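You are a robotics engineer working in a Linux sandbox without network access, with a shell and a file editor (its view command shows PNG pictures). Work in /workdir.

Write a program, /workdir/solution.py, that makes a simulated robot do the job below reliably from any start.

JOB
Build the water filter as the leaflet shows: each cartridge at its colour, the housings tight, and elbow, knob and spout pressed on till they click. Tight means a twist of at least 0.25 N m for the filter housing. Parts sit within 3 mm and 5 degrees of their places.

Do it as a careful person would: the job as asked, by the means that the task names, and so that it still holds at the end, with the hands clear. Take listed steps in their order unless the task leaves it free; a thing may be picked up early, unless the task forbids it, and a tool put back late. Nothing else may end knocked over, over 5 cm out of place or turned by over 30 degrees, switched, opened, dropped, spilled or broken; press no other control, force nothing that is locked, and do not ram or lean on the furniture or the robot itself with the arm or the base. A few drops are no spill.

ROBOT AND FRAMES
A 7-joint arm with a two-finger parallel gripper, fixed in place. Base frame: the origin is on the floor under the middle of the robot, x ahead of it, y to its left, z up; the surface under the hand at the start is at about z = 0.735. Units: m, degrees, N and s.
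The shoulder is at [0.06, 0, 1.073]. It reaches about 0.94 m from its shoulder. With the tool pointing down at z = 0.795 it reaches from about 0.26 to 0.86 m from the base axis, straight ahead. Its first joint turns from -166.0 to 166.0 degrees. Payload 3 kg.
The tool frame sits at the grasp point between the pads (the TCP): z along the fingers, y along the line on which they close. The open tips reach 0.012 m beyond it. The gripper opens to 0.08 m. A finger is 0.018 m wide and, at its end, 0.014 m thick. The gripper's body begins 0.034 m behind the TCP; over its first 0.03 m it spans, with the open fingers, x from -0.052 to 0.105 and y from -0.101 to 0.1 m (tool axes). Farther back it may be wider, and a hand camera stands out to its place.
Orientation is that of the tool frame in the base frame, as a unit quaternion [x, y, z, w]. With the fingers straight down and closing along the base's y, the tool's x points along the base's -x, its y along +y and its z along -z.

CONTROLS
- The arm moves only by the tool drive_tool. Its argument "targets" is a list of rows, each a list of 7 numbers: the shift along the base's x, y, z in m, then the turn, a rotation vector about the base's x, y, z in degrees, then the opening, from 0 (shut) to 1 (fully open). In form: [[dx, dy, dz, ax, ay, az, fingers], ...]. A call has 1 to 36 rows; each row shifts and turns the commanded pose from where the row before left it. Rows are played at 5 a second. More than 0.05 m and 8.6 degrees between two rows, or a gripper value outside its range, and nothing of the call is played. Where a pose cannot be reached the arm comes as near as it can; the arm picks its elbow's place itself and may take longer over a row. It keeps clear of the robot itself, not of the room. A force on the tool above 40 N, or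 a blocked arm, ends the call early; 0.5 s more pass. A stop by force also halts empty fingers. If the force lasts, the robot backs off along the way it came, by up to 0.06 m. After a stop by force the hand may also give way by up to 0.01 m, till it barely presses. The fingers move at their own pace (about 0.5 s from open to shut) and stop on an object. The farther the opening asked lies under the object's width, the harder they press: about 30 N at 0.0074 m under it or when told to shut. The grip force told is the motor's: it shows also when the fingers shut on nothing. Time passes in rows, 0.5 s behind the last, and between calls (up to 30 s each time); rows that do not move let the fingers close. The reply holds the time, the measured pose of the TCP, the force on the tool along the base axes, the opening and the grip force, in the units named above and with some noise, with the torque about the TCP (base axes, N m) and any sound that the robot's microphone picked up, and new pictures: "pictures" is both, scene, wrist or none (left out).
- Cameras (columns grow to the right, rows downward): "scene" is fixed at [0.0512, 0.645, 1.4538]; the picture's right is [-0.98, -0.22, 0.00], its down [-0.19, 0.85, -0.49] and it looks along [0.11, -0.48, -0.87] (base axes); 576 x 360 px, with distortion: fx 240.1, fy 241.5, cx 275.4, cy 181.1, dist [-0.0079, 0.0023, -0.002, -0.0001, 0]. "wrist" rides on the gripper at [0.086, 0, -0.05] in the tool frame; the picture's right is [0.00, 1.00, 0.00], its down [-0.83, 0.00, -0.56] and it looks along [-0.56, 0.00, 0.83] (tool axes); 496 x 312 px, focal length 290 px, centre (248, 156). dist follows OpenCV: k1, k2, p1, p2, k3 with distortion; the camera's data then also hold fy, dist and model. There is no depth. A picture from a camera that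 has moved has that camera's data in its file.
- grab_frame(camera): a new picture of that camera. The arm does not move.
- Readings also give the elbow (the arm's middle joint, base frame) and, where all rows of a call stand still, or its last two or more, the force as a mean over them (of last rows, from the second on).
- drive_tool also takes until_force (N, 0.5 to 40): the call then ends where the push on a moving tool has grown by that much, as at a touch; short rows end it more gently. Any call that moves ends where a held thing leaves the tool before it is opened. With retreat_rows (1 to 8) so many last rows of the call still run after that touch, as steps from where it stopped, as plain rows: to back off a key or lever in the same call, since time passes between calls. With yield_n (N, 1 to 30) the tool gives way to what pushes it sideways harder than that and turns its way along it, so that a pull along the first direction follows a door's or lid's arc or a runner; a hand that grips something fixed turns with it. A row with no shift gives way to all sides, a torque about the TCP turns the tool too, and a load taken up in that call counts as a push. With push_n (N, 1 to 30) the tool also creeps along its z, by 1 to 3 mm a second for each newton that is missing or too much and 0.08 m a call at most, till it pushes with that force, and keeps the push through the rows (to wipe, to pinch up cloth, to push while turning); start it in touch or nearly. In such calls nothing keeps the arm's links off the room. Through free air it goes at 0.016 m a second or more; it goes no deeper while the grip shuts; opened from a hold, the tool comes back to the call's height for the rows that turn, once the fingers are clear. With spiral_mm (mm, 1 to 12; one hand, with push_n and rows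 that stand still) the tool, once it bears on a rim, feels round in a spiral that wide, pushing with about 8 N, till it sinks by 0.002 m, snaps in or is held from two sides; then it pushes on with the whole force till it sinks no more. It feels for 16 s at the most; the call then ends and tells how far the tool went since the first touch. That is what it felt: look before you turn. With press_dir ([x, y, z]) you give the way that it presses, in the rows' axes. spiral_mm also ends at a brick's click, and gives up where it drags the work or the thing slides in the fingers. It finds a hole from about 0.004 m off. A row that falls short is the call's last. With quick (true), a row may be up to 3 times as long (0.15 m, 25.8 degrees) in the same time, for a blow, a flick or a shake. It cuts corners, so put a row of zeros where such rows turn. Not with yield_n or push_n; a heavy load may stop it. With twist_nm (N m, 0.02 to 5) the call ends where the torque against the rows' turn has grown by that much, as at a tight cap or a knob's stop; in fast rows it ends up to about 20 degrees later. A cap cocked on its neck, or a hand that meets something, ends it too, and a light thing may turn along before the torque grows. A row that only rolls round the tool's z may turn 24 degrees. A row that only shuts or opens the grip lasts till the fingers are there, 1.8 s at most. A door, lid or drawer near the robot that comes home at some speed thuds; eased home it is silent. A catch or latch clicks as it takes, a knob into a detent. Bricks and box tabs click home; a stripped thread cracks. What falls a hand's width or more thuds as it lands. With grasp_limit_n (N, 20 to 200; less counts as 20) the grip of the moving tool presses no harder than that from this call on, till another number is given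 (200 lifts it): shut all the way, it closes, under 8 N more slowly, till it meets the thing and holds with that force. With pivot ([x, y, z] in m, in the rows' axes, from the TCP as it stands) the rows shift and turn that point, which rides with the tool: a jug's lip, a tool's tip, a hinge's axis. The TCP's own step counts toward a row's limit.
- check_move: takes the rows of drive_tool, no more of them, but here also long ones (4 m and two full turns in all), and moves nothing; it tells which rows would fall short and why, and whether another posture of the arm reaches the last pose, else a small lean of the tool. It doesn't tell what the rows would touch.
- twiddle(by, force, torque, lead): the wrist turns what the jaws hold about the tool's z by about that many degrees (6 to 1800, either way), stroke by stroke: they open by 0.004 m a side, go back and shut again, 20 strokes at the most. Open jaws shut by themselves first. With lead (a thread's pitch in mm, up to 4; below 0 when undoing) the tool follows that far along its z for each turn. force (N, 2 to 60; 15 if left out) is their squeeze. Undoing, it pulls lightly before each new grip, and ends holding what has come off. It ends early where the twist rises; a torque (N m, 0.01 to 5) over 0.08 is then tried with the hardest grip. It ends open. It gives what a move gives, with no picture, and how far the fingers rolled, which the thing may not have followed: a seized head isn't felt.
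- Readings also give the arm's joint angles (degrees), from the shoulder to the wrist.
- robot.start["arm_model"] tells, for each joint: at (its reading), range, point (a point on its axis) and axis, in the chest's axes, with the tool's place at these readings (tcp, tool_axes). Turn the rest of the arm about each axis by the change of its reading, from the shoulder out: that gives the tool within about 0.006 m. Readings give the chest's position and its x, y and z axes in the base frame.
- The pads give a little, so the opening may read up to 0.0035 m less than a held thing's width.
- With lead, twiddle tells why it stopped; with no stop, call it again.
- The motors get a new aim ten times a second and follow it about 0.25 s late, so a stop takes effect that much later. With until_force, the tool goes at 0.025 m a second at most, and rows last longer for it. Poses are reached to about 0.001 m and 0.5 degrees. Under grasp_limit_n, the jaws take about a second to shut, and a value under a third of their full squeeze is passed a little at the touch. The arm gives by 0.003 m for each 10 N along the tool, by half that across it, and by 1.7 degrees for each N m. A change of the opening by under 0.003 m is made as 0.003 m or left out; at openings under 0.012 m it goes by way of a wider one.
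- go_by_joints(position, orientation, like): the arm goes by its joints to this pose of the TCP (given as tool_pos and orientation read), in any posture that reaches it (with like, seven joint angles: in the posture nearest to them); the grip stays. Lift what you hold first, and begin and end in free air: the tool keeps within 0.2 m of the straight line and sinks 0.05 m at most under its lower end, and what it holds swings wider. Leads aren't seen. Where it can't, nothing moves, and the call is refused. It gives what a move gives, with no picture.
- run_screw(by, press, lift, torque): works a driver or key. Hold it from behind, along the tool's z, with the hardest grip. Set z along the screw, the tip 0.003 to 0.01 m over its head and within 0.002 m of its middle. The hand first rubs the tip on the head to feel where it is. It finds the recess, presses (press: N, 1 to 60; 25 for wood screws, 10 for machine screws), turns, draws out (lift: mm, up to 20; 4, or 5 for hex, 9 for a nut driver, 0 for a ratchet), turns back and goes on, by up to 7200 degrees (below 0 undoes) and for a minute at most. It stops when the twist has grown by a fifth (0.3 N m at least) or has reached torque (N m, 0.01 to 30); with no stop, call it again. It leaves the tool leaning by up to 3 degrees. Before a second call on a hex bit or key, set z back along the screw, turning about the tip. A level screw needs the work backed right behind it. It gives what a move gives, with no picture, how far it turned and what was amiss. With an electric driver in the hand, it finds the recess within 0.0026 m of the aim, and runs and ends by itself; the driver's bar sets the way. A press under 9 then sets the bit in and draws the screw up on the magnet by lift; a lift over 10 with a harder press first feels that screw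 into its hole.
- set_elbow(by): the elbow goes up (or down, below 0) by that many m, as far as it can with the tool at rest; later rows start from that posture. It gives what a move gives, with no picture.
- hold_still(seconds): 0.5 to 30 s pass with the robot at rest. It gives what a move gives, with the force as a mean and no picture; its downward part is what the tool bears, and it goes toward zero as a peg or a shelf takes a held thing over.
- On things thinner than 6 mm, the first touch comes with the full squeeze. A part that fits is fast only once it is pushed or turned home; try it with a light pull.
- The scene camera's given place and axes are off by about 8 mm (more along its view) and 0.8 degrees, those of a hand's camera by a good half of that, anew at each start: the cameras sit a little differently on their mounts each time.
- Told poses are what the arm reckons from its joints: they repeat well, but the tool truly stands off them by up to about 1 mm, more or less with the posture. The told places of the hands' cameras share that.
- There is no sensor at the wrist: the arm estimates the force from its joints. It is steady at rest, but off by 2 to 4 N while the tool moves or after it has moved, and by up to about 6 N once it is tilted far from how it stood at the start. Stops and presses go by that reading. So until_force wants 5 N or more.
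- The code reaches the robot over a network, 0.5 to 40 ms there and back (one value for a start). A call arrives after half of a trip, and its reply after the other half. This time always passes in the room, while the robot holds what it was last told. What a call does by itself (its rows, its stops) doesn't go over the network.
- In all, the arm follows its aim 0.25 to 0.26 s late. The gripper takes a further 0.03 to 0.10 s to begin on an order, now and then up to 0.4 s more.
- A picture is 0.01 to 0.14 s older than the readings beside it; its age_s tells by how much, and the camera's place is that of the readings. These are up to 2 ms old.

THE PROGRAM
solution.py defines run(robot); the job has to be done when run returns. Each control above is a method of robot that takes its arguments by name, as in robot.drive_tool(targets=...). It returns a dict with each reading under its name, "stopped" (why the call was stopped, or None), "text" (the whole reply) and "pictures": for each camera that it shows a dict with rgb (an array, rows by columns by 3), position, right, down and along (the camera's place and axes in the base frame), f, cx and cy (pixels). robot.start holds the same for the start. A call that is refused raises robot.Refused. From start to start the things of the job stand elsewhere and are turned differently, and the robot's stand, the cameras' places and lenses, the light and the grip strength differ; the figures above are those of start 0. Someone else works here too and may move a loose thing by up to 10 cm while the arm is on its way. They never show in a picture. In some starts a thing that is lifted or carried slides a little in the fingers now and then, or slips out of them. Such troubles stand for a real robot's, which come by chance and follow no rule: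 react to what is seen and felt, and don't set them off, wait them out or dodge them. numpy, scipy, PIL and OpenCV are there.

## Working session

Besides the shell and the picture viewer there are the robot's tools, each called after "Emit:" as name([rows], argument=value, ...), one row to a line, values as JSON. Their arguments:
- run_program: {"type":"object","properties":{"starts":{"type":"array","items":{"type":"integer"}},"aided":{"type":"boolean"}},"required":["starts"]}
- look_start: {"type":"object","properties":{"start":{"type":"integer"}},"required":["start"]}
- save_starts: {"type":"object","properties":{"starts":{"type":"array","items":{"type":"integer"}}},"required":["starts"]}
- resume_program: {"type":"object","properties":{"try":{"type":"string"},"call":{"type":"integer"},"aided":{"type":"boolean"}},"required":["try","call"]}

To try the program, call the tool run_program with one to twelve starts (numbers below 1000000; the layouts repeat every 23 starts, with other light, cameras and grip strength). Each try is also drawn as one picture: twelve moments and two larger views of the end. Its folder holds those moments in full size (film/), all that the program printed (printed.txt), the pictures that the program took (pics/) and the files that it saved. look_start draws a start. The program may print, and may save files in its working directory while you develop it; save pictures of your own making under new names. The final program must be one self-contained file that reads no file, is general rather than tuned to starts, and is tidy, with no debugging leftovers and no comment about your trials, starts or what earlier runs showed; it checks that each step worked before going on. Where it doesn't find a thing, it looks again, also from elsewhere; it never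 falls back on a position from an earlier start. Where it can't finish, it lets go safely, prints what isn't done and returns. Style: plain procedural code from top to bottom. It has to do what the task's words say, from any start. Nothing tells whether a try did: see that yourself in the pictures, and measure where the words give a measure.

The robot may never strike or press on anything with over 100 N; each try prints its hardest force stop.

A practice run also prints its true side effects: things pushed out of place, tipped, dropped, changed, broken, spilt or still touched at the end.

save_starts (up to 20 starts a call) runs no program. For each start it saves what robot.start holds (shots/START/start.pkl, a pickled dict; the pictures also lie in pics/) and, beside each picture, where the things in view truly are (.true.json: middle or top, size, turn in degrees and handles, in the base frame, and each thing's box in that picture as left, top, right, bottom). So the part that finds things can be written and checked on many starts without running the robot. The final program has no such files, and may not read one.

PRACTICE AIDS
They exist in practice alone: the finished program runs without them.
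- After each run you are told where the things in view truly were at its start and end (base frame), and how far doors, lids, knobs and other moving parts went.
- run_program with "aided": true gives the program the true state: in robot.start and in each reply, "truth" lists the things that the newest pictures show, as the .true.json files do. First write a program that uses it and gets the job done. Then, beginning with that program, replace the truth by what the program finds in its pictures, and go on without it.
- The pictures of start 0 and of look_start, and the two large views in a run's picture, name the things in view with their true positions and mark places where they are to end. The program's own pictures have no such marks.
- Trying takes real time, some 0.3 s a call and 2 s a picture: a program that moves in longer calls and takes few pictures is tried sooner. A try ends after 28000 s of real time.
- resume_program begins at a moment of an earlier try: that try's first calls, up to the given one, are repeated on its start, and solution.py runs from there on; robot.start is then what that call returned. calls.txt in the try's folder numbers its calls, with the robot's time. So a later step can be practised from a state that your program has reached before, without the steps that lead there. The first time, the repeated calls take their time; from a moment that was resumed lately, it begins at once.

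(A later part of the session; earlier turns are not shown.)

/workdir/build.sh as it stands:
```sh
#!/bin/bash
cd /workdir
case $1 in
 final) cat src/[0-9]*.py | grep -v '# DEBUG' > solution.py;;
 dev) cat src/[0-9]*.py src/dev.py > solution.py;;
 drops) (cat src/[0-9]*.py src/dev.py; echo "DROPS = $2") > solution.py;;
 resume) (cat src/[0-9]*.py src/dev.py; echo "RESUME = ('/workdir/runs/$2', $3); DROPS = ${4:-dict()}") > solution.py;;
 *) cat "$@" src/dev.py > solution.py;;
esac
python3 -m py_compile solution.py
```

```bash
cd /workdir && cat src/80_handling.py src/85_fitting.py
```

```text
# ---------------------------------------------------------------------------- handling parts

TOUCH = 7.0
PEEK = 10.0


def opening_for(job, part, tool, width):
    """The widest opening around a part that the things next to it leave room for."""
    solids, plays = in_the_way(job, part), (22, 16, 11, 7)
    rooms = [clearance(tool[None], solids, finger_points(width + play))[0] for play in plays]
    return width + next(play for play, room in zip(plays, rooms) if room >= min(rooms[-1] - 0.5, 7))


def standoff(job, part, tool):
    """How far the tool has to be raised for the fingers to pass well over a part."""
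    return max(heights_of(part)[1] - carry(tool, finger_points(job['opening']))[:, 2].min(), 0) + 18


def still_there(job, part):
    """Checks in a new picture, if the part is in view, that it hasn't been moved since it was last found."""
    view, others, seen = take_picture(job), dict(job, things=things_but(job, part)), dict(part)
    if len(visible_outline(part, obstacles(job, part), view, camera_of(job, view))[0]) < 20:
        print('   still_there: not in view')  # DEBUG
        return True
    edges = fit(others, [view], [seen], [0.7, 0.7, 0.01, 0.01, 0.01, 0.01], (7, 5, 3, 2))[0]
    print('   still_there', round(edges, 2), round(rate(others, [view], seen), 2), middle_of(seen) - middle_of(part))  # DEBUG
    plain = edges > (0.4 if part['kind'] == 'spout' else 0.55) and rate(others, [view], seen) > 0.08
    confirmed = any(np.linalg.norm(middle_of(part) - place) < 4 for place in part['doubts'])
    part['doubts'] = [middle_of(part)]
    return confirmed or plain and np.linalg.norm(middle_of(seen) - middle_of(part)) < 3.5


def let_go(job):
    """Opens the fingers and draws the hand up from the part; from under the spout's bend it first backs out."""
    part, dropped = job['held'], lost_hold(job)
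    job['held'] = None
    if dropped:
        print('!! dropped', part['kind'], SPY.n)  # DEBUG
        place = middle_of(part)
        part['pose'] = shift(*place[:2], ground_height(job, place[None])[0])
    set_opening(job, opening_for(job, part, job['aim'], job['width']))
    if not dropped and on_peg(part['kind'], part['pose']) and angle_between(job['aim'][:3, 2], -UP) > 42:
        move_straight(job, job['aim'] @ shift(z=-45), pace=8)
    move_straight(job, raised(job['aim'], standoff(job, part, job['aim'])), pace=12)


def threaded(job):
    """Whether the hand grips across a seal that has stayed round, as it does round a post."""
    return job['held']['kind'] == 'seal' and job['reply']['gripper_width'] > 0.045


def take_hold(job, plan):
    """Grips a part as planned; tells whether it is then between the fingers."""
    part, tool, width = plan['part'], plan['tool'], plan['width']
    set_opening(job, opening_for(job, part, tool, width))
    above = raised(tool, standoff(job, part, tool))
    if travel(job, above) and not still_there(job, part):
        return False
    part['misses'].append(tool)
    if separation(tool_pose(job), above) > 5:
        print('!! pick_up: not reached', part['kind'], SPY.n)  # DEBUG
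        return False
    move_straight(job, tool, pace=4, until_force=TOUCH)
    short = carry(inverse(tool_pose(job)), tool[:3, 3])
    if np.linalg.norm(short) > 3.2:
        print('!! pick_up: touched early', part['kind'], SPY.n, short, job['reply']['contact_force'])  # DEBUG
        move_straight(job, above, pace=12)
        return False
    set_opening(job, width + 1)
    reached = shut(job)
    print('   gripped', round(reached, 1), job['reply']['gripper_force'])  # DEBUG
    job.update(held=part, grip=shift(short[0], 0, short[2]) @ inverse(tool) @ plan['pose'],
               width=width, gripped=max(reached, WALL))
    yielding = plan['rough'] or part['kind'] == 'seal' and width > WALL and reached < 29
    if not (width / 5 if yielding else max(width - 5, width / 2)) < reached < width + 4:
        print('!! pick_up: bad grip', part['kind'], SPY.n, reached)  # DEBUG
        let_go(job)
    return bool(job['held'])


def pick_up(job, plan):
    """Grips a part as planned and lifts it; tells whether it is then held."""
    if not take_hold(job, plan):
        return False
    lift = (plan['pose'][:3, 2] if on_peg(plan['part']['kind'], plan['pose']) else UP) * (8 if threaded(job) else 32)
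    if move_straight(job, shift(*lift) @ job['aim'], 8, until_force=9) or lost_hold(job):
        print('!! pick_up: not lifted', plan['part']['kind'], SPY.n, job['reply']['stopped'])  # DEBUG
        if not lost_hold(job):
            move_straight(job, plan['tool'], pace=4, until_force=TOUCH)
        let_go(job)
        return False
    plan['part'].update(misses=[], fast=False)
    return True


def swivel_spout(job, seat):
    """Turns the spout on its stand, if its nozzle is where the hand has to go to reach a seat."""
    spout = first_of(job, 'spout')
    for _ in range(3):
        crowding = nozzle_room(spout['pose'], seat) < HAND_ROOM and locate(job, spout) and on_peg('spout', spout['pose'])
        plan = plan_swivel(job, spout, seat) if crowding else None
        if plan is None:
            break
        print('   swivel', SPY.n, nozzle_room(spout['pose'], seat).round(), _err(spout))  # DEBUG
        if take_hold(job, plan):
            drive(job, steps_along(plan['path'], 4), until_force=9)
            print('   swivelled', job['reply']['stopped'], job['reply']['contact_force'])  # DEBUG
            let_go(job)
            locate(job, spout)
            print('   swivel done', SPY.n, nozzle_room(spout['pose'], seat).round(), _err(spout))  # DEBUG
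    spout['misses'] = []


def push_free(job, part):
    """Pushes a part that can't be gripped where it is to a place with more room; tells whether there is such a push."""
    push = plan_push(job, part)
    if push is None:
        return False
    start, end = push
    print('!! push', part['kind'], SPY.n, start[:3, 3], end[:3, 3])  # DEBUG
    part['misses'].append(start)
    set_opening(job, 0)
    if travel(job, raised(start, standoff(job, part, start))):
        if not move_straight(job, start, pace=4, until_force=TOUCH):
            move_straight(job, end, pace=4, until_force=TOUCH)
            part['pose'] = shift(*(job['aim'] - start)[:3, 3]) @ part['pose']
        rise(job, 60)
    set_opening(job, 80)
    return True


def sinkage(job, views, spout):
    """How far a spout that is held by its bend has slid down; seen edge on, it shows this only by looking thinner."""
    trial = dict(spout)
    fit(job, views, [trial], [0.3, 0.15, 8, 0.2, 0.2, 0.2], (4, 3, 2, 1.5, 1.5), [views[-1]['tool']])
    sunk = (spout['pose'] - trial['pose'])[2, 3]
    return sunk if sunk > 5 else 0.0


def measure_grip(job, views):
    """Takes from pictures how the held part really sits between the fingers; it may have slid or swung."""
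    part, tool = job['held'], views[-1]['tool']
    views, supple = [dict(view, tool=tool) for view in views], part['kind'] == 'seal'
    part['pose'] = before = tool @ job['grip']
    edges = edge_merit(job, views, part)

    def merit(poses):
        colours = likeness(job, views, [view['free'] for view in views], part, poses, 2)
        sunk = np.maximum(before[2, 3] - poses[:, 2, 3], 0)
        change = np.minimum((0.004 if supple else 0.012) * separation(shift(z=sunk) @ poses, before), 0.25)
        return edges(poses) + 0.5 * colours - 0.003 * sunk - change
    sink, swing = grid(np.arange(0, 25, 1.5), np.arange(-60, 61, 3))
    poses = shift(z=-sink) @ tool @ turn(y=swing) @ job['grip']
    slid = dict(part, pose=poses[np.argmax(merit(poses))])
    polish(slid, merit, [2.5, 0.2, 2.5, 2 * supple, 5 if supple else 2, 0], tool, 300)
    gain = np.diff(merit(np.array([before, slid['pose']])))[0]
    if on_peg(part['kind'], before) and tool[2, 2] < -0.8:
        part['pose'] = shift(z=-sinkage(job, views, part)) @ before
    leeway = [1.5, 0.3, 1.5, 2, 4, 0.1] if supple else [0.4, 0.15, 0.6, 0.2, 0.4, 0.2]
    found = [fit(job, views, [option], leeway, (2.5, 2, 1.5), [tool])[0] for option in (part, slid)]
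    if gain > (0.3 if part['kind'] in SNAPPING else 0.06) and found[1] > found[0]:
        part['pose'] = slid['pose']
    print('   measure_grip', np.round(found, 2), 'gain', round(gain, 2), *step_between(inverse(tool) @ before, inverse(tool) @ part['pose']), _held_err(job, views))  # DEBUG
    job['grip'] = inverse(tool) @ part['pose']


def tool_for(job, pose, height=0.0):
    """The tool pose that holds the part at a height over a pose."""
    return shift(z=height) @ pose @ inverse(job['grip'])


def lower(job, goal, height, force=TOUCH, pace=2.0):
    """Lowers the held part towards a height over a pose till it touches; tells the height that it got to."""
    move_straight(job, tool_for(job, goal, height), pace=pace, until_force=force)
    print('   lower', round(job['held']['pose'][2, 3] - goal[2, 3], 1), job['held']['pose'][:2, 3] - goal[:2, 3], job['reply']['contact_force'], (job['reply']['stopped'] or '')[:150])  # DEBUG
    return job['held']['pose'][2, 3] - goal[2, 3]


def sink_and_look(job, goal, height):
    """Lowers the held part to a height over a pose; gives two pictures of it, before different backgrounds."""
    views, touched = [], False
    for level in (height + PEEK, height):
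        if not touched and job['held']['pose'][2, 3] - goal[2, 3] > level + 2:
            touched = lower(job, goal, level, pace=5) > level + 3
        views.append(take_picture(job))
    return views


def reachable(job, tool):
    """Whether the hand, as it grips now, can take up a pose."""
    points = np.vstack([BODY_POINTS, finger_points(job['width'])])
    return strain(tool) < 1.1 and clearance(tool[None], obstacles(job), points)[0] > -1


# ---------------------------------------------------------------------------- fitting parts to the base

SEAT_HEIGHTS = {'seal': SLAB, 'housing': 40.0, 'elbow': SLAB, 'knob': SLAB, 'spout': SLAB, **dict.fromkeys(CARTRIDGES, BOSS_TOP)}
# Heights of a part's foot over its seat: where it is checked on the way down, where it has entered, where it is let go.
WAYS_DOWN = {'seal': ((23,), 13.5, 12), 'housing': ((124, 22), 16, 7.5), 'elbow': ((23,), 9.5, 0),
             'knob': ((20,), 7, 0), 'spout': ((34,), 10, 0), **dict.fromkeys(CARTRIDGES, ((34,), 11, 0))}
SNAPPING = ('elbow', 'knob', 'spout')
FEELERS = [(0, 0), (1.4, 0), (-1.4, 0), (0, 1.4), (0, -1.4), (2.8, 0), (-2.8, 0), (1.5, 1.8), (-1.5, -1.8), (1.5, -1.8),
           (-1.5, 1.8), (4.2, 0), (-4.2, 0)]
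THREAD_PITCH, THREAD_ANGLE, TIGHT = 3.0, 1080.0, 0.4


def base_seen(job, views):
    """The base's pose as pictures show it; None if they don't show it about where it was thought to be."""
    seen, others = dict(job['base']), dict(job, things=things_but(job, job['base']))
    edges = fit(others, views, [seen], [1, 1, 0.2, 0.01, 0.01, 0.3], (5, 3, 2, 1.5))[0]
    print('   base_seen', round(edges, 2), *step_between(job['base']['pose'], seen['pose']))  # DEBUG
    return seen['pose'] if edges > 0.35 and separation(seen['pose'], job['base']['pose']) < 4 else None


def base_in_place(job, views):
    """Checks, past the held part, that the base hasn't been moved; finds it again if it has."""
    if base_seen(job, [past_held(job, view) for view in views]) is None:
        print('!! base not seen', job['held']['kind'], SPY.n)  # DEBUG
        locate(job, job['base'])
        return False
    return True


def centre_on_stub(job, view, goal):
    """A pose on the base, shifted to where a close picture shows the stub that it is meant for."""
    pieces = [dict(piece, edges='sides foot top') for piece in SHAPES['base'][1:]
              if np.linalg.norm((job['base']['pose'] @ piece['pose'] - goal)[:2, 3]) < 10]
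    stub = dict(job['base'], shape=pieces[:1])
    edges = fit(dict(job, things=[]), [view], [stub], [1, 1, 0.01, 0.01, 0.01, 0.01], (5, 3, 2, 1.5))[0]
    print('   stub', round(edges, 2), step_between(job['base']['pose'], stub['pose'])[0])  # DEBUG
    return stub['pose'] @ inverse(job['base']['pose']) @ goal if edges > 0.45 else goal


def line_up(job, seat, wary):
    """Brings the held part to just over its seat, checking the grip and the base; gives the pose to aim at, or None."""
    part, kind = job['held'], job['held']['kind']
    heights, _, release = WAYS_DOWN[kind]
    goals = alike_poses(kind, job['base']['pose'] @ seat)[:len(SPINS)]
    costs = efforts(tool_for(job, goals, release), job['width'], obstacles(job), heights[0] - release)
    goal = goals[np.argmin(costs + threaded(job) * separation(goals, part['pose']) / 60)]
    if threaded(job):
        move_straight(job, tool_for(job, goal, heights[0]), pace=3)
    elif not reachable(job, tool_for(job, goal, release)) or not travel(job, tool_for(job, goal, heights[0] + PEEK)):
        print('!! line_up: not got there', kind, SPY.n)  # DEBUG
        return None
    for height in heights:
        views = sink_and_look(job, goal, height)
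        if lost_hold(job):
            return None
        measure_grip(job, views)
        if wary and height == heights[0] and not base_in_place(job, views):
            return None
        if kind in SNAPPING:
            goal = centre_on_stub(job, past_held(job, views[-1]), goal)
        if not reachable(job, tool_for(job, goal, release)):
            print('!! line_up: not reachable after measuring', kind, SPY.n)  # DEBUG
            return None
        if part['pose'][2, 3] - goal[2, 3] < height - 4:
            rise(job, height - (part['pose'] - goal)[2, 3])
        move_straight(job, tool_for(job, goal, height), pace=5)
    return goal


def over_rim(job, goal):
    """Lowers a seal a little way over its boss, and looks that it has stayed level, as it does if it clears the rim."""
    stopped_at = lower(job, goal, 13.5)
    measure_grip(job, [take_picture(job)])
    return stopped_at < 15.5 and angle_between(job['held']['pose'][:3, 2], goal[:3, 2]) < 4


def feel_in(job, goal):
    """Lowers the held part onto its stub, feeling around if it lands on the rim; gives the pose that took it, or None."""
    part, kind = job['held'], job['held']['kind']
    heights, entered, release = WAYS_DOWN[kind]
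    across, stubby = turn(z=heading(job['aim'][:3, 1]) - 90), kind in ('knob', 'elbow')
    for number, offset in enumerate(FEELERS[::5 if stubby else 1]):
        trial = shift(*carry(across, (*offset, 0))) @ goal
        if number:
            rise(job, max(heights[-1] - 2 - (part['pose'] - goal)[2, 3], 4))
            move_straight(job, tool_for(job, trial, heights[-1] - 2))
        if kind != 'seal' or over_rim(job, trial):
            if lower(job, trial, release - 25) >= entered and stubby and not lost_hold(job):
                pause(job, 3, push_n=9, spiral_mm=4, press_dir=[0, 0, -1])
                job['aim'], trial = tool_pose(job), shift(*(part['pose'] - trial)[:2, 3]) @ trial
                print('!! spiral', kind, SPY.n, (part['pose'] - goal)[:3, 3])  # DEBUG
            if (part['pose'] - goal)[2, 3] < entered and not lost_hold(job):
                return trial
        if lost_hold(job):
            break
    return None


def put_down(job, goal):
    """Sets the held part down at a free place and lets go of it; tells whether that worked."""
    kind = job['held']['kind']
    height = 20 if kind == 'seal' else 35
    if not travel(job, tool_for(job, goal, height + PEEK)):
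        return False
    views = sink_and_look(job, goal, height)
    if (kind != 'seal' or job['width'] == WALL) and not lost_hold(job):
        measure_grip(job, views)
    if lost_hold(job) or goal[2, 3] > BOARD + SLAB and not base_in_place(job, views):
        return False
    if not reachable(job, tool_for(job, goal)):
        return False
    touched = move_straight(job, tool_for(job, goal, height), pace=4, until_force=TOUCH)
    if on_peg(kind, goal):
        landed = not touched and feel_in(job, goal) is not None
    else:
        if not touched and lower(job, goal, 8, pace=5) < 10:
            lower(job, goal, -30)
        landed = bool(job['reply']['stopped']) and not lost_hold(job)
    if landed:
        let_go(job)
    return landed


def put_aside(job):
    """Frees the hand: sets the held part down at a free place, or else right below where it is."""
    part = job['held']
    for stops in [] if threaded(job) else stops_for(job, part):
        goals = stops.reshape(-1, 4, 4)
        costs = efforts(goals @ inverse(job['grip']), job['width'], obstacles(job), 35)
        if lost_hold(job) or np.isfinite(costs.min()) and put_down(job, goals[np.argmin(costs)]):
            break
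    if job['held'] and not lost_hold(job):
        move_straight(job, shift(z=TABLE - heights_of(part)[0] - 5) @ job['aim'], pace=3, until_force=TOUCH)
    if job['held']:
        let_go(job)


def press_home(job, goal):
    """Presses the held part down till it clicks."""
    for force in (22, 30, 36):
        if 'snap' not in job['sounds'] and not lost_hold(job):
            lower(job, goal, -16, force, pace=1.0)
    job['held']['fast'] = 'snap' in job['sounds']
    return job['held']['fast']


def insert(job, seat):
    """Puts the held part on its seat, and presses it on if it has to click; tells whether that worked."""
    for attempt in range(3):
        job['sounds'] = ''
        goal = line_up(job, seat, attempt == 0)
        goal = goal if goal is None else feel_in(job, goal)
        if goal is not None and (job['held']['kind'] not in SNAPPING or press_home(job, goal)):
            return True
        print('!! insert failed', job['held']['kind'], SPY.n)  # DEBUG
        if lost_hold(job) or rise(job, 4 if threaded(job) else 25, until_force=15):
            break
    return False


def plan_stroke(job, housing, axis):
    """The grip and the angles, from first to last, of the longest stroke with which a housing can be turned."""
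    angles, tilts = np.arange(0, -720, -5), np.arange(-24, 25, 4)
    grips = shift(z=103) @ turn(y=tilts) @ DOWN
    costs = efforts((axis @ turn(z=angles[:72]))[:, None] @ grips, 56, obstacles(job, housing), 10)
    strokes = []
    for grip, tilt, column in zip(grips, tilts, np.tile(costs, (2, 1)).T):
        for first in range(72):
            count = min(np.argmax(np.r_[column[first:], np.inf] > 2.6), 29)
            rolls = posture(axis @ turn(z=angles[first:first + max(count, 1)]) @ grip)['roll']
            if count > 4 and np.abs(np.diff(rolls)).max() < 30:
                strokes.append((5 * count - 2 * abs(tilt) - 20 * column[first:first + count].mean(), grip,
                                angles[first], angles[first + count - 1]))
    return max(strokes, key=lambda stroke: stroke[0])[1:] if strokes else None


def screw(job, angle, pace):
    """Turns the hand clockwise down the thread till the twist rises; tells how far it turned."""
    before, count = job['aim'], int(np.ceil(angle / pace))
    drive(job, [(-UP * angle / count * THREAD_PITCH / 360, -UP * angle / count)] * count, twist_nm=TIGHT)
    return -step_between(before, job['aim'])[1][2]


def screw_tight(job, housing, seat):
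    """Screws a housing down stroke by stroke, till two grips in a row meet the twist; tells whether it got tight."""
    axis = job['base']['pose'] @ seat
    stroke = plan_stroke(job, housing, axis)
    if stroke is None:
        return False
    grip, first, last = stroke
    print('   stroke', first, last, grip[:3, 2])  # DEBUG
    start, turned, stops = axis @ turn(z=first) @ grip, 0.0, 0
    set_opening(job, 64)
    if not travel(job, shift(z=55) @ start):
        return False
    blocked = move_straight(job, shift(z=THREAD_ANGLE * THREAD_PITCH / 360) @ start, pace=5, until_force=TOUCH)
    while not blocked and stops < 2 and turned < THREAD_ANGLE + 720 and abs(shut(job) - 52) < 4:
        quick = 0 if stops else np.clip(THREAD_ANGLE - 25 - turned, 0, first - last)
        done = screw(job, quick, 7) if quick else 0
        if not (quick and job['reply']['stopped']) and quick < first - last:
            done += screw(job, first - last - quick, 1.5 if turned < THREAD_ANGLE + 60 else 2.5)
        turned += done
        met = 'torque' in (job['reply']['stopped'] or '')
        stops = met * (1 + stops * (done < 15))
        print('   turned', round(turned), job['reply']['torque'], job['reply']['contact_force'], (job['reply']['stopped'] or '')[:60])  # DEBUG
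        set_opening(job, 64)
        trust_readings(job, 0.2)
        if stops < 2:
            blocked = move_straight(job, shift(z=max(THREAD_ANGLE - turned, 0) * THREAD_PITCH / 360) @ start)
    set_opening(job, 64)
    rise(job, 50)
    housing['fast'] = stops == 2
    return housing['fast']


def sits_on(part, place, highest=3.0):
    """Whether a part stands at a place, square and turned the right way, and no higher over it than highest."""
    pose = min(alike_poses(part['kind'], part['pose']), key=lambda pose: np.abs(pose - place).sum())
    x, y, z = carry(inverse(place), pose[:3, 3])
    askew = [angle_between(pose[:3, axis], place[:3, axis]) for axis in ((0, 2) if part['kind'] in KEYED else (2,))]
    return np.hypot(x, y) < 2.8 and -6 < z < highest and max(askew) < 4.5


def inspect(job, part, seat):
    """Looks whether a part sits well on its seat, and leaves it with the pose in which it is seen."""
    kind, base = part['kind'], job['base']
    part['pose'] = base['pose'] @ seat
    views = observe(job, part, 300 if LENGTHS[kind] > 50 else 220, 2, carry(part['pose'], UP * min(LENGTHS[kind] / 2, 60)))
    seen = base_seen(job, views)
    seen = base['pose'] if seen is None else seen
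    base['pose'] = shift(*0.4 * (seen - base['pose'])[:2, 3]) @ base['pose']
    place, starts = seen @ seat, list(shift(z=[0, 6, 12]))
    if kind == 'seal':
        starts += list(shift(z=11) @ SPINS[::6] @ turn(y=20))
    options, others = [dict(part, pose=place @ start) for start in starts], dict(job, things=things_but(job, part))
    scores = np.array([fit(others, views, [option], [0.7, 0.7, 3, 1.5, 1.5, 4], (6, 4, 3, 2, 1.5), [place])[0] for option in options])
    best = np.argmax(scores - 0.04 * (np.arange(len(scores)) > 0))
    part['pose'] = options[best]['pose']
    print('   inspect', scores, round(rate(job, views, part), 2), *step_between(place, part['pose']))  # DEBUG
    return scores[best] > 0.5 and rate(job, views, part) > (0.25 if kind == 'seal' else 0.03) and sits_on(part, place)


def join_base(job, part, seat):
    """From now on a fitted part counts as a piece of the base."""
    firm = part['kind'] in ('housing', 'knob', 'elbow')
    pieces = [dict(piece, pose=seat @ piece['pose'], edges=piece['edges'] * firm) for piece in part['shape']]
    job['base']['shape'] = job['base']['shape'] + pieces
    job['things'] = things_but(job, part)
```

```bash
cd /workdir && cat src/90_run.py src/dev.py
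```

```text
# ---------------------------------------------------------------------------- the job

STEPS = ([('seal', x, 0) for x in BOSSES], [(kind, x, 0) for kind, x in zip(CARTRIDGES, BOSSES)],
         [('housing', x, 0) for x in BOSSES], [('elbow', -157, 0)], [('knob', 157, -27)], [('spout', 157, 24)])


def seat_of(task):
    kind, x, y = task
    return shift(x, y, SEAT_HEIGHTS[kind])


def plan_task(job, task, part):
    heights, _, release = WAYS_DOWN[task[0]]
    return plan_move(job, part, job['base']['pose'] @ seat_of(task) @ shift(z=release), heights[0] - release)


def task_for(job, tasks, part):
    """The first of the tasks for a part's kind, unless the part already stands over the seat of another."""
    place = carry(inverse(job['base']['pose']), middle_of(part))[:2]
    return min((task for task in tasks if task[0] == part['kind']), key=lambda task: np.hypot(*(place - task[1:])) > 19)


def easiest(job, tasks):
    """Of the loose parts for some tasks, the one that is easiest to fit now."""
    def trouble(part):
        task = task_for(job, tasks, part)
        plan, way = plan_task(job, task, part), carry(job['base']['pose'], (*task[1:], 0)) - middle_of(part)
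        return (plan['cost'] if plan else 100) + np.linalg.norm(way) / 100 + 50 * part['failures']
    return min((thing for thing in job['things'] if any(thing['kind'] == task[0] for task in tasks)), key=trouble)


def bring(job, plan, seat):
    """Carries out a plan, which leaves the hand empty; tells whether it went as planned."""
    done = pick_up(job, plan) and (insert(job, seat) if plan['direct'] else put_down(job, plan['goal']))
    if job['held']:
        (let_go if done else put_aside)(job)
    return done


def install(job, tasks, part):
    """Finds a part, takes it to a seat by way of any stops that it needs, and checks it there; gives the task done."""
    kind, smooth, fetched = part['kind'], True, False
    if kind != 'spout':
        swivel_spout(job, job['base']['pose'] @ seat_of(task_for(job, tasks, part)))
    for _ in range(8):
        if not smooth:
            locate(job, job['base'])
        if not locate(job, part):
            break
        task = task_for(job, tasks, part)
        seat = seat_of(task)
        if sits_on(part, job['base']['pose'] @ seat) and (part['fast'] or kind not in (*SNAPPING, 'housing')):
            return task
        if kind != 'housing' or not sits_on(part, job['base']['pose'] @ seat, 12):
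            plan = plan_task(job, task, part)
            if not fetched and (plan is None or len(part['misses']) % 3 == 2):
                plan = plan_fetch(job, part) or plan
            show_plan(job, task, part, plan)  # DEBUG
            if plan is None and not push_free(job, part):
                break
            smooth = plan is not None and bring(job, plan, seat)
            fetched = smooth and plan['rough']
            if not smooth or not plan['direct']:
                continue
        firm = kind != 'housing' or screw_tight(job, part, seat)
        smooth = inspect(job, part, seat) and firm
        if smooth:
            return task
        print('!! not well', kind, SPY.n, firm)  # DEBUG
    return None


def build(job):
    """Does the steps in their order, and strikes each task off when it is done."""
    if not survey(job):
        return
    for tasks in job['steps']:
        failures = 0
        while tasks and failures < 4:
            part = easiest(job, tasks)
            task = install(job, tasks, part)
            if task:
                join_base(job, part, seat_of(task))
                tasks.remove(task)
            else:
                part['failures'] += 1
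                failures += 1
        if tasks:
            return


def run(robot):
    job = {'robot': robot, 'reply': robot.start, 'opening': 80.0, 'held': None, 'sounds': '', 'mount': CAMERA_MOUNT,
           'things': [], 'steps': [list(step) for step in STEPS]}
    job['aim'] = home = tool_pose(job)
    try:
        build(job)
    except robot.Refused as refusal:
        print('The robot refused a move:', refusal)
        if job['held']:
            put_aside(job)
    set_opening(job, 80)
    if not travel(job, home):
        rise(job, 120, until_force=15)
    left = [task[0] for tasks in job['steps'] for task in tasks]
    print('Not done: ' + ', '.join(left) if left else 'The water filter is built.')
# ---- development hook
import pickle as _pickle, traceback as _tb, time as _time
_run = run
np.set_printoptions(precision=2, suppress=True, linewidth=200)
class _Spy:
    def __init__(s, robot):
        s._r = robot; s.start = robot.start; s.Refused = robot.Refused; s.log = []; s.n = 0; s.sabotage = False; s.stream = open('log.pkl', 'wb'); s.truth = {}; s.last = robot.start; s.trace = open('trace.txt', 'w', buffering=1)
    def __getattr__(s, name):
        def call(**kw):
            if s.sabotage and name == 'drive_tool' and len(kw['targets']) > 3:
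                s.sabotage = False; rows = [list(r) for r in kw['targets']]; k = int(_RNG.integers(2, len(rows)))
                rows = rows[:k + 1]; rows[-1][6] = min(s.last['gripper_width'] / 0.08 + 0.15, 1)
                r = s._r.drive_tool(targets=rows); heard = r.get('heard')
                r = dict(s._r.drive_tool(targets=[[0] * 7])); s.n += 1
                r['stopped'] = f'FORCED in row {k}: the held thing left the tool; the commanded pose is now the measured one'; r['heard'] = heard
            else:
                r = getattr(s._r, name)(**kw)
            s.n += 1
            if 'tool_pos' in r: s.last = r
            if 'tool_pos' in r:
                rows = np.array(kw.get('targets', np.zeros((0, 7)))); tot = rows.sum(0)
                s.trace.write(f"{s.n} {len(rows)}r d{np.round(tot[:3]*1000,1)} a{np.round(tot[3:6],1)} o{rows[-1,6]*80 if len(rows) else 0:.0f} { {k:v for k,v in kw.items() if k!='targets'} or ''} -> p{np.round(np.array(r['tool_pos'])*1000,1)} q{np.round(r['joint angles']).astype(int)} f{r['contact_force']} w{r['gripper_width']*1000:.1f} g{r['gripper_force']} {(r['stopped'] or '')[:70]} {r.get('heard') or ''}\n")
            if r.get('stopped') and 'until_force' not in kw and 'twist_nm' not in kw: print(f'   [call {s.n} {name} stopped: {r["stopped"][:200]}]', s.last['tool_pos'], s.last['joint angles'])
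            if r.get('heard'): print(f'   [call {s.n} heard {r["heard"]}]')
            if r.get('pictures'):
                s.log.append(dict(call=s.n, t=s.last['t'], tool_pos=s.last['tool_pos'], orientation=s.last['orientation'], joints=s.last['joint angles'], width=s.last['gripper_width'], pictures=r['pictures'], truth=r.get('truth', [])))
                _pickle.dump(s.log[-1], s.stream); s.stream.flush(); s.log[-1]['pictures'] = None
            return r
        return call
def run(robot):
    global SPY
    SPY = _Spy(robot); t0 = _time.process_time()
    import contextlib
    with open('out.txt', 'w', buffering=1) as f, contextlib.redirect_stdout(f):
        try: _run(SPY) if not globals().get('RESUME') else _resume(SPY)
        except Exception: print('CRASH', _tb.format_exc())
    text = open('out.txt').read(); marks = [' '.join(l[3:].split())[:48] for l in text.splitlines() if l.startswith('!!')]
    print(len(marks), '' if DROPS else '; '.join(marks[:12]), text[text.index('CRASH'):][-700:] if 'CRASH' in text else text.splitlines()[-1])
    print('cpu', round(_time.process_time() - t0), 'calls', SPY.n, 'pictures', len(SPY.log), 't', SPY.last['t'], 'MB', __import__('resource').getrusage(0).ru_maxrss // 1000, 'forced', _FORCED)
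_KIND={'filter base':'base','housing seal':'seal','sediment cartridge':'sediment','carbon cartridge':'carbon','mineral cartridge':'mineral','filter housing':'housing','spout':'spout','tap knob':'knob','inlet elbow':'elbow','seal rest':'rest','walnut pastry board':'board','spout stand':'stand'}
_MID={'base':(0,0,36),'seal':(0,0,3),'sediment':(0,0,49),'carbon':(0,0,49),'mineral':(0,0,49),'housing':(0,0,61),'spout':(0,-31,85.5),'knob':(0,0,9.5),'elbow':(-5.5,0,16)}
def _err(th):
    T=[t for l in SPY.log[-3:] for t in l['truth'] if _KIND.get(t['name'])==th['kind']]
    if not T: return ''
    c=carry(th['pose'],_MID[th['kind']]); t=min(T[::-1],key=lambda t:np.linalg.norm(np.array(t['centre'])*1000-c))
    return f"err {c-np.array(t['centre'])*1000} yaw {wrap(heading(th['pose'][:3,0])-t['yaw']):.1f} tilt {angle_between(th['pose'][:3,2],UP):.0f}/{t['tilt']}"
def show_plan(job, task, part, plan):
    s=f"[{SPY.n} p{len(SPY.log)}] {task} at {middle_of(part).round()} up{part['pose'][2,2]:.2f} {_err(part)} "
    if plan:
        g=inverse(plan['pose'])@plan['tool']
        s+='ROUGH '*plan['rough']+f"w{plan['width']:.0f} cost {plan['cost']:.1f} tilt {np.degrees(np.arctan2(g[2,0],-g[2,2])):.0f} h {g[2,3]:.0f} yaw {heading(g[:3,1])-90:.0f} "+('direct' if plan['direct'] else f"stop {plan['goal'][:3,3].round()} up {plan['goal'][2,2]:.2f}")
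    print(s if plan else s+'NO PLAN')
    _pickle.dump({k:v for k,v in job.items() if k not in ('robot','reply','survey')},open(f'job{SPY.n}.pkl','wb'))
_HELD = []
def _held_err(job, views):
    part, tool = job['held'], views[-1]['tool']
    T = [t for t in SPY.log[-1]['truth'] if _KIND.get(t['name']) == part['kind'] and np.linalg.norm(np.array(t['centre']) * 1000 - tool[:3, 3]) < 110]
    _HELD.append(dict(kind=part['kind'], grip=job['grip'], n=len(views), pic=len(SPY.log) - 1, call=SPY.n)); _pickle.dump(_HELD, open('held.pkl', 'wb'))
    if not T: return ''
    c = carry(part['pose'], _MID[part['kind']]); t = min(T, key=lambda t: np.linalg.norm(np.array(t['centre']) * 1000 - c))
    return f"ERR {(c - np.array(t['centre']) * 1000).round(1)} tilt {angle_between(part['pose'][:3, 2], UP):.0f}/{t['tilt']}"
def _resume(robot):
    global survey
    folder, call = RESUME; SPY.n = call
    state = _pickle.load(open(f'{folder}/job{call}.pkl', 'rb'))
    views = [read_picture(dict(l, gripper_width=l['width'])) for l in _readlog(state.get('source', folder) + '/log.pkl')[:12]]
    def survey(job):
        job.update(state, survey=views, source=state.get('source', folder)); return True
    _run(robot)

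def _readlog(path):
    out = []
    with open(path, 'rb') as f:
        while True:
            try: x = _pickle.load(f)
            except Exception: return out
            out += x if isinstance(x, list) else [x]
DROPS, _FORCED, _RNG, _travel, _build = {}, {}, np.random.default_rng(), travel, build
def travel(job, goal):
    if job['held']:
        kind = job['held']['kind']; kind = 'cartridge' if kind in CARTRIDGES else kind
        chance, most = DROPS.get(kind, (0, 0))
        if _FORCED.get(kind, 0) < most and _RNG.random() < chance and separation(job['aim'], goal) > 70:
            SPY.sabotage = True; _FORCED[kind] = _FORCED.get(kind, 0) + 1
    done = _travel(job, goal); SPY.sabotage = False
    return done
def build(job):
    _build(job)
    while DROPS and 'base' in job and any(job['steps']):
        k = next(k for k, t in enumerate(job['steps']) if t); print('!! GIVEN UP', job['steps'][k], SPY.n); job.setdefault('given_up', []).extend(job['steps'][k]); job['steps'][k] = []
        global survey
        survey = lambda job: True
        _build(job)
    job['steps'].append(job.get('given_up', []))
```

```bash
cd /workdir && cp -r src src_bak10 && ./build.sh final && wc solution.py && awk 'length>120{print FILENAME": "FNR": "length": "$0}' solution.py
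```

```text
 1971 12804 99654 solution.py
solution.py: 168: 137:     spans = [piece['pose'][2, 3] + np.array([-1, 1]) * np.dot(piece['half'], (np.hypot(*piece['pose'][2, :2]), abs(piece['pose'][2, 2])))
solution.py: 388: 121:     """Tool poses that lead to a goal over everything in between, with a held part kept low; None if there is no room."""
solution.py: 454: 123:     """Brings the elbow back over the shoulder; left alone, it wanders sideways till the first joint runs out of travel."""
solution.py: 583: 124:         covers = [solid for solid in others if gaps(points[0] + np.linspace(0, 1, 8)[:, None] * (camera[:3, 3] - points[0]),
solution.py: 640: 129:                     rows[:, 6 * index:6 * index + 6] = leverage(frames[index] @ shift(*values[6 * index:][:3]), points, gradient)
solution.py: 648: 125:             blocks.append(np.c_[np.zeros((len(offset), len(values) - 6)), -leverage(job['mount'], FINGER_EDGES[0], gradient),
solution.py: 656: 126:             step = np.linalg.solve(rows.T * trust @ rows + np.diag(stiffness), rows.T @ (trust * offset) - stiffness * values)
solution.py: 739: 124:         pair = sample(cv2.merge([colour_maps(job, view)[colour] * mask, mask]), project(view, camera_of(job, view), points))
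solution.py: 758: 122:     return carry(piece['pose'], np.vstack([np.c_[r * np.cos(angle), r * np.sin(angle), z + 0 * angle] for r, z in rings]))
solution.py: 941: 126:     """The likeliest thing like a model within a radius that isn't known yet or at a shunned place, with a score up to one."""
solution.py: 1026: 127:     costs = 5 * (gaps(rays, obstacles(job, thing)).min(2) < 2).mean(1) + np.abs(pitches - 50) / 40 + 2 * scales + strain(tools)
solution.py: 1137: 131:         spots = [(carry(frame, (x, y + 35 * side - 35, 0)), side * yaw, pitch, far + 60) for x, y, yaw, pitch, far in SURVEY_VIEWS]
solution.py: 1144: 124:     Where it isn't, the search widens, and each new guess gets a close look; the best of these gets a second one in the end.
solution.py: 1171: 127:         thing['pose'] = likeliest(job, views, thing, centre, radius, [middle_of(guess) for guess in rejected if sweep])['pose']
solution.py: 1196: 122:                 holds([(0, 0, 88)], [0], [tilt for tilt in range(-145, 146, 5) if abs(tilt) > 35], 33.4, (4, 8), cost=3) +
solution.py: 1210: 121:             [carry(turn(z=skew), (-5.5, 0, 23.6))], (skew - 90, skew + 90), tilts, 37.5, [6], cost=0.5 + abs(skew) / 50)]
solution.py: 1231: 128:         shown = angle_between(foot - camera[:3, 3], camera[:3, 2]) < 25.5 and not hidden(camera[:3, 3], foot[None], shape, 0)[0]
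solution.py: 1295: 125:     spots = carry(first_of(job, 'board')['pose'], np.stack(grid(np.arange(-400, 401, 40), np.arange(-290, 100, 30), [0]), 1))
solution.py: 1315: 125:     pegs = [first_of(job, 'stand')['pose'] @ shift(z=13), job['base']['pose'] @ shift(157, 24, SLAB + 3)] * (kind == 'spout')
solution.py: 1325: 123:             lots += [(ways[0] @ SPINS)[None]] + [way[::2, None] @ turn(z=[0, 180]) for way in ways[1:2] * (kind != 'seal')]
solution.py: 1384: 127:     tools = shift(*middle) @ turn(z=yaws) @ shift(y=(spans.min(0) + spans.max(0)) / 2) @ turn(y=tilts) @ DOWN @ shift(z=-backs)
solution.py: 1387: 130:     fitting = np.flatnonzero(np.isfinite(costs) & (widths < 68) & (gaps(carry(tools, BODY_POINTS), solids_of([part])).min(1) > 4))
solution.py: 1412: 122:         totals = costs[np.unique(way // 10)].max(0) + grips['cost'] + abs(angles[last]) / 100 - min(rooms[last], 160) / 30
solution.py: 1443: 126:     costs = costs + efforts(np.array([starts, middles, ends]), 0, obstacles(job, part), 40).max(0) + repeats(part, starts, 40)
solution.py: 1539: 121:         crowding = nozzle_room(spout['pose'], seat) < HAND_ROOM and locate(job, spout) and on_peg('spout', spout['pose'])
solution.py: 1630: 129: SEAT_HEIGHTS = {'seal': SLAB, 'housing': 40.0, 'elbow': SLAB, 'knob': SLAB, 'spout': SLAB, **dict.fromkeys(CARTRIDGES, BOSS_TOP)}
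solution.py: 1700: 122:     """Lowers the held part onto its stub, feeling around if it lands on the rim; gives the pose that took it, or None."""
solution.py: 1846: 123:     views = observe(job, part, 300 if LENGTHS[kind] > 50 else 220, 2, carry(part['pose'], UP * min(LENGTHS[kind] / 2, 60)))
solution.py: 1854: 134:     scores = np.array([fit(others, views, [option], [0.7, 0.7, 3, 1.5, 1.5, 4], (6, 4, 3, 2, 1.5), [place])[0] for option in options])
```

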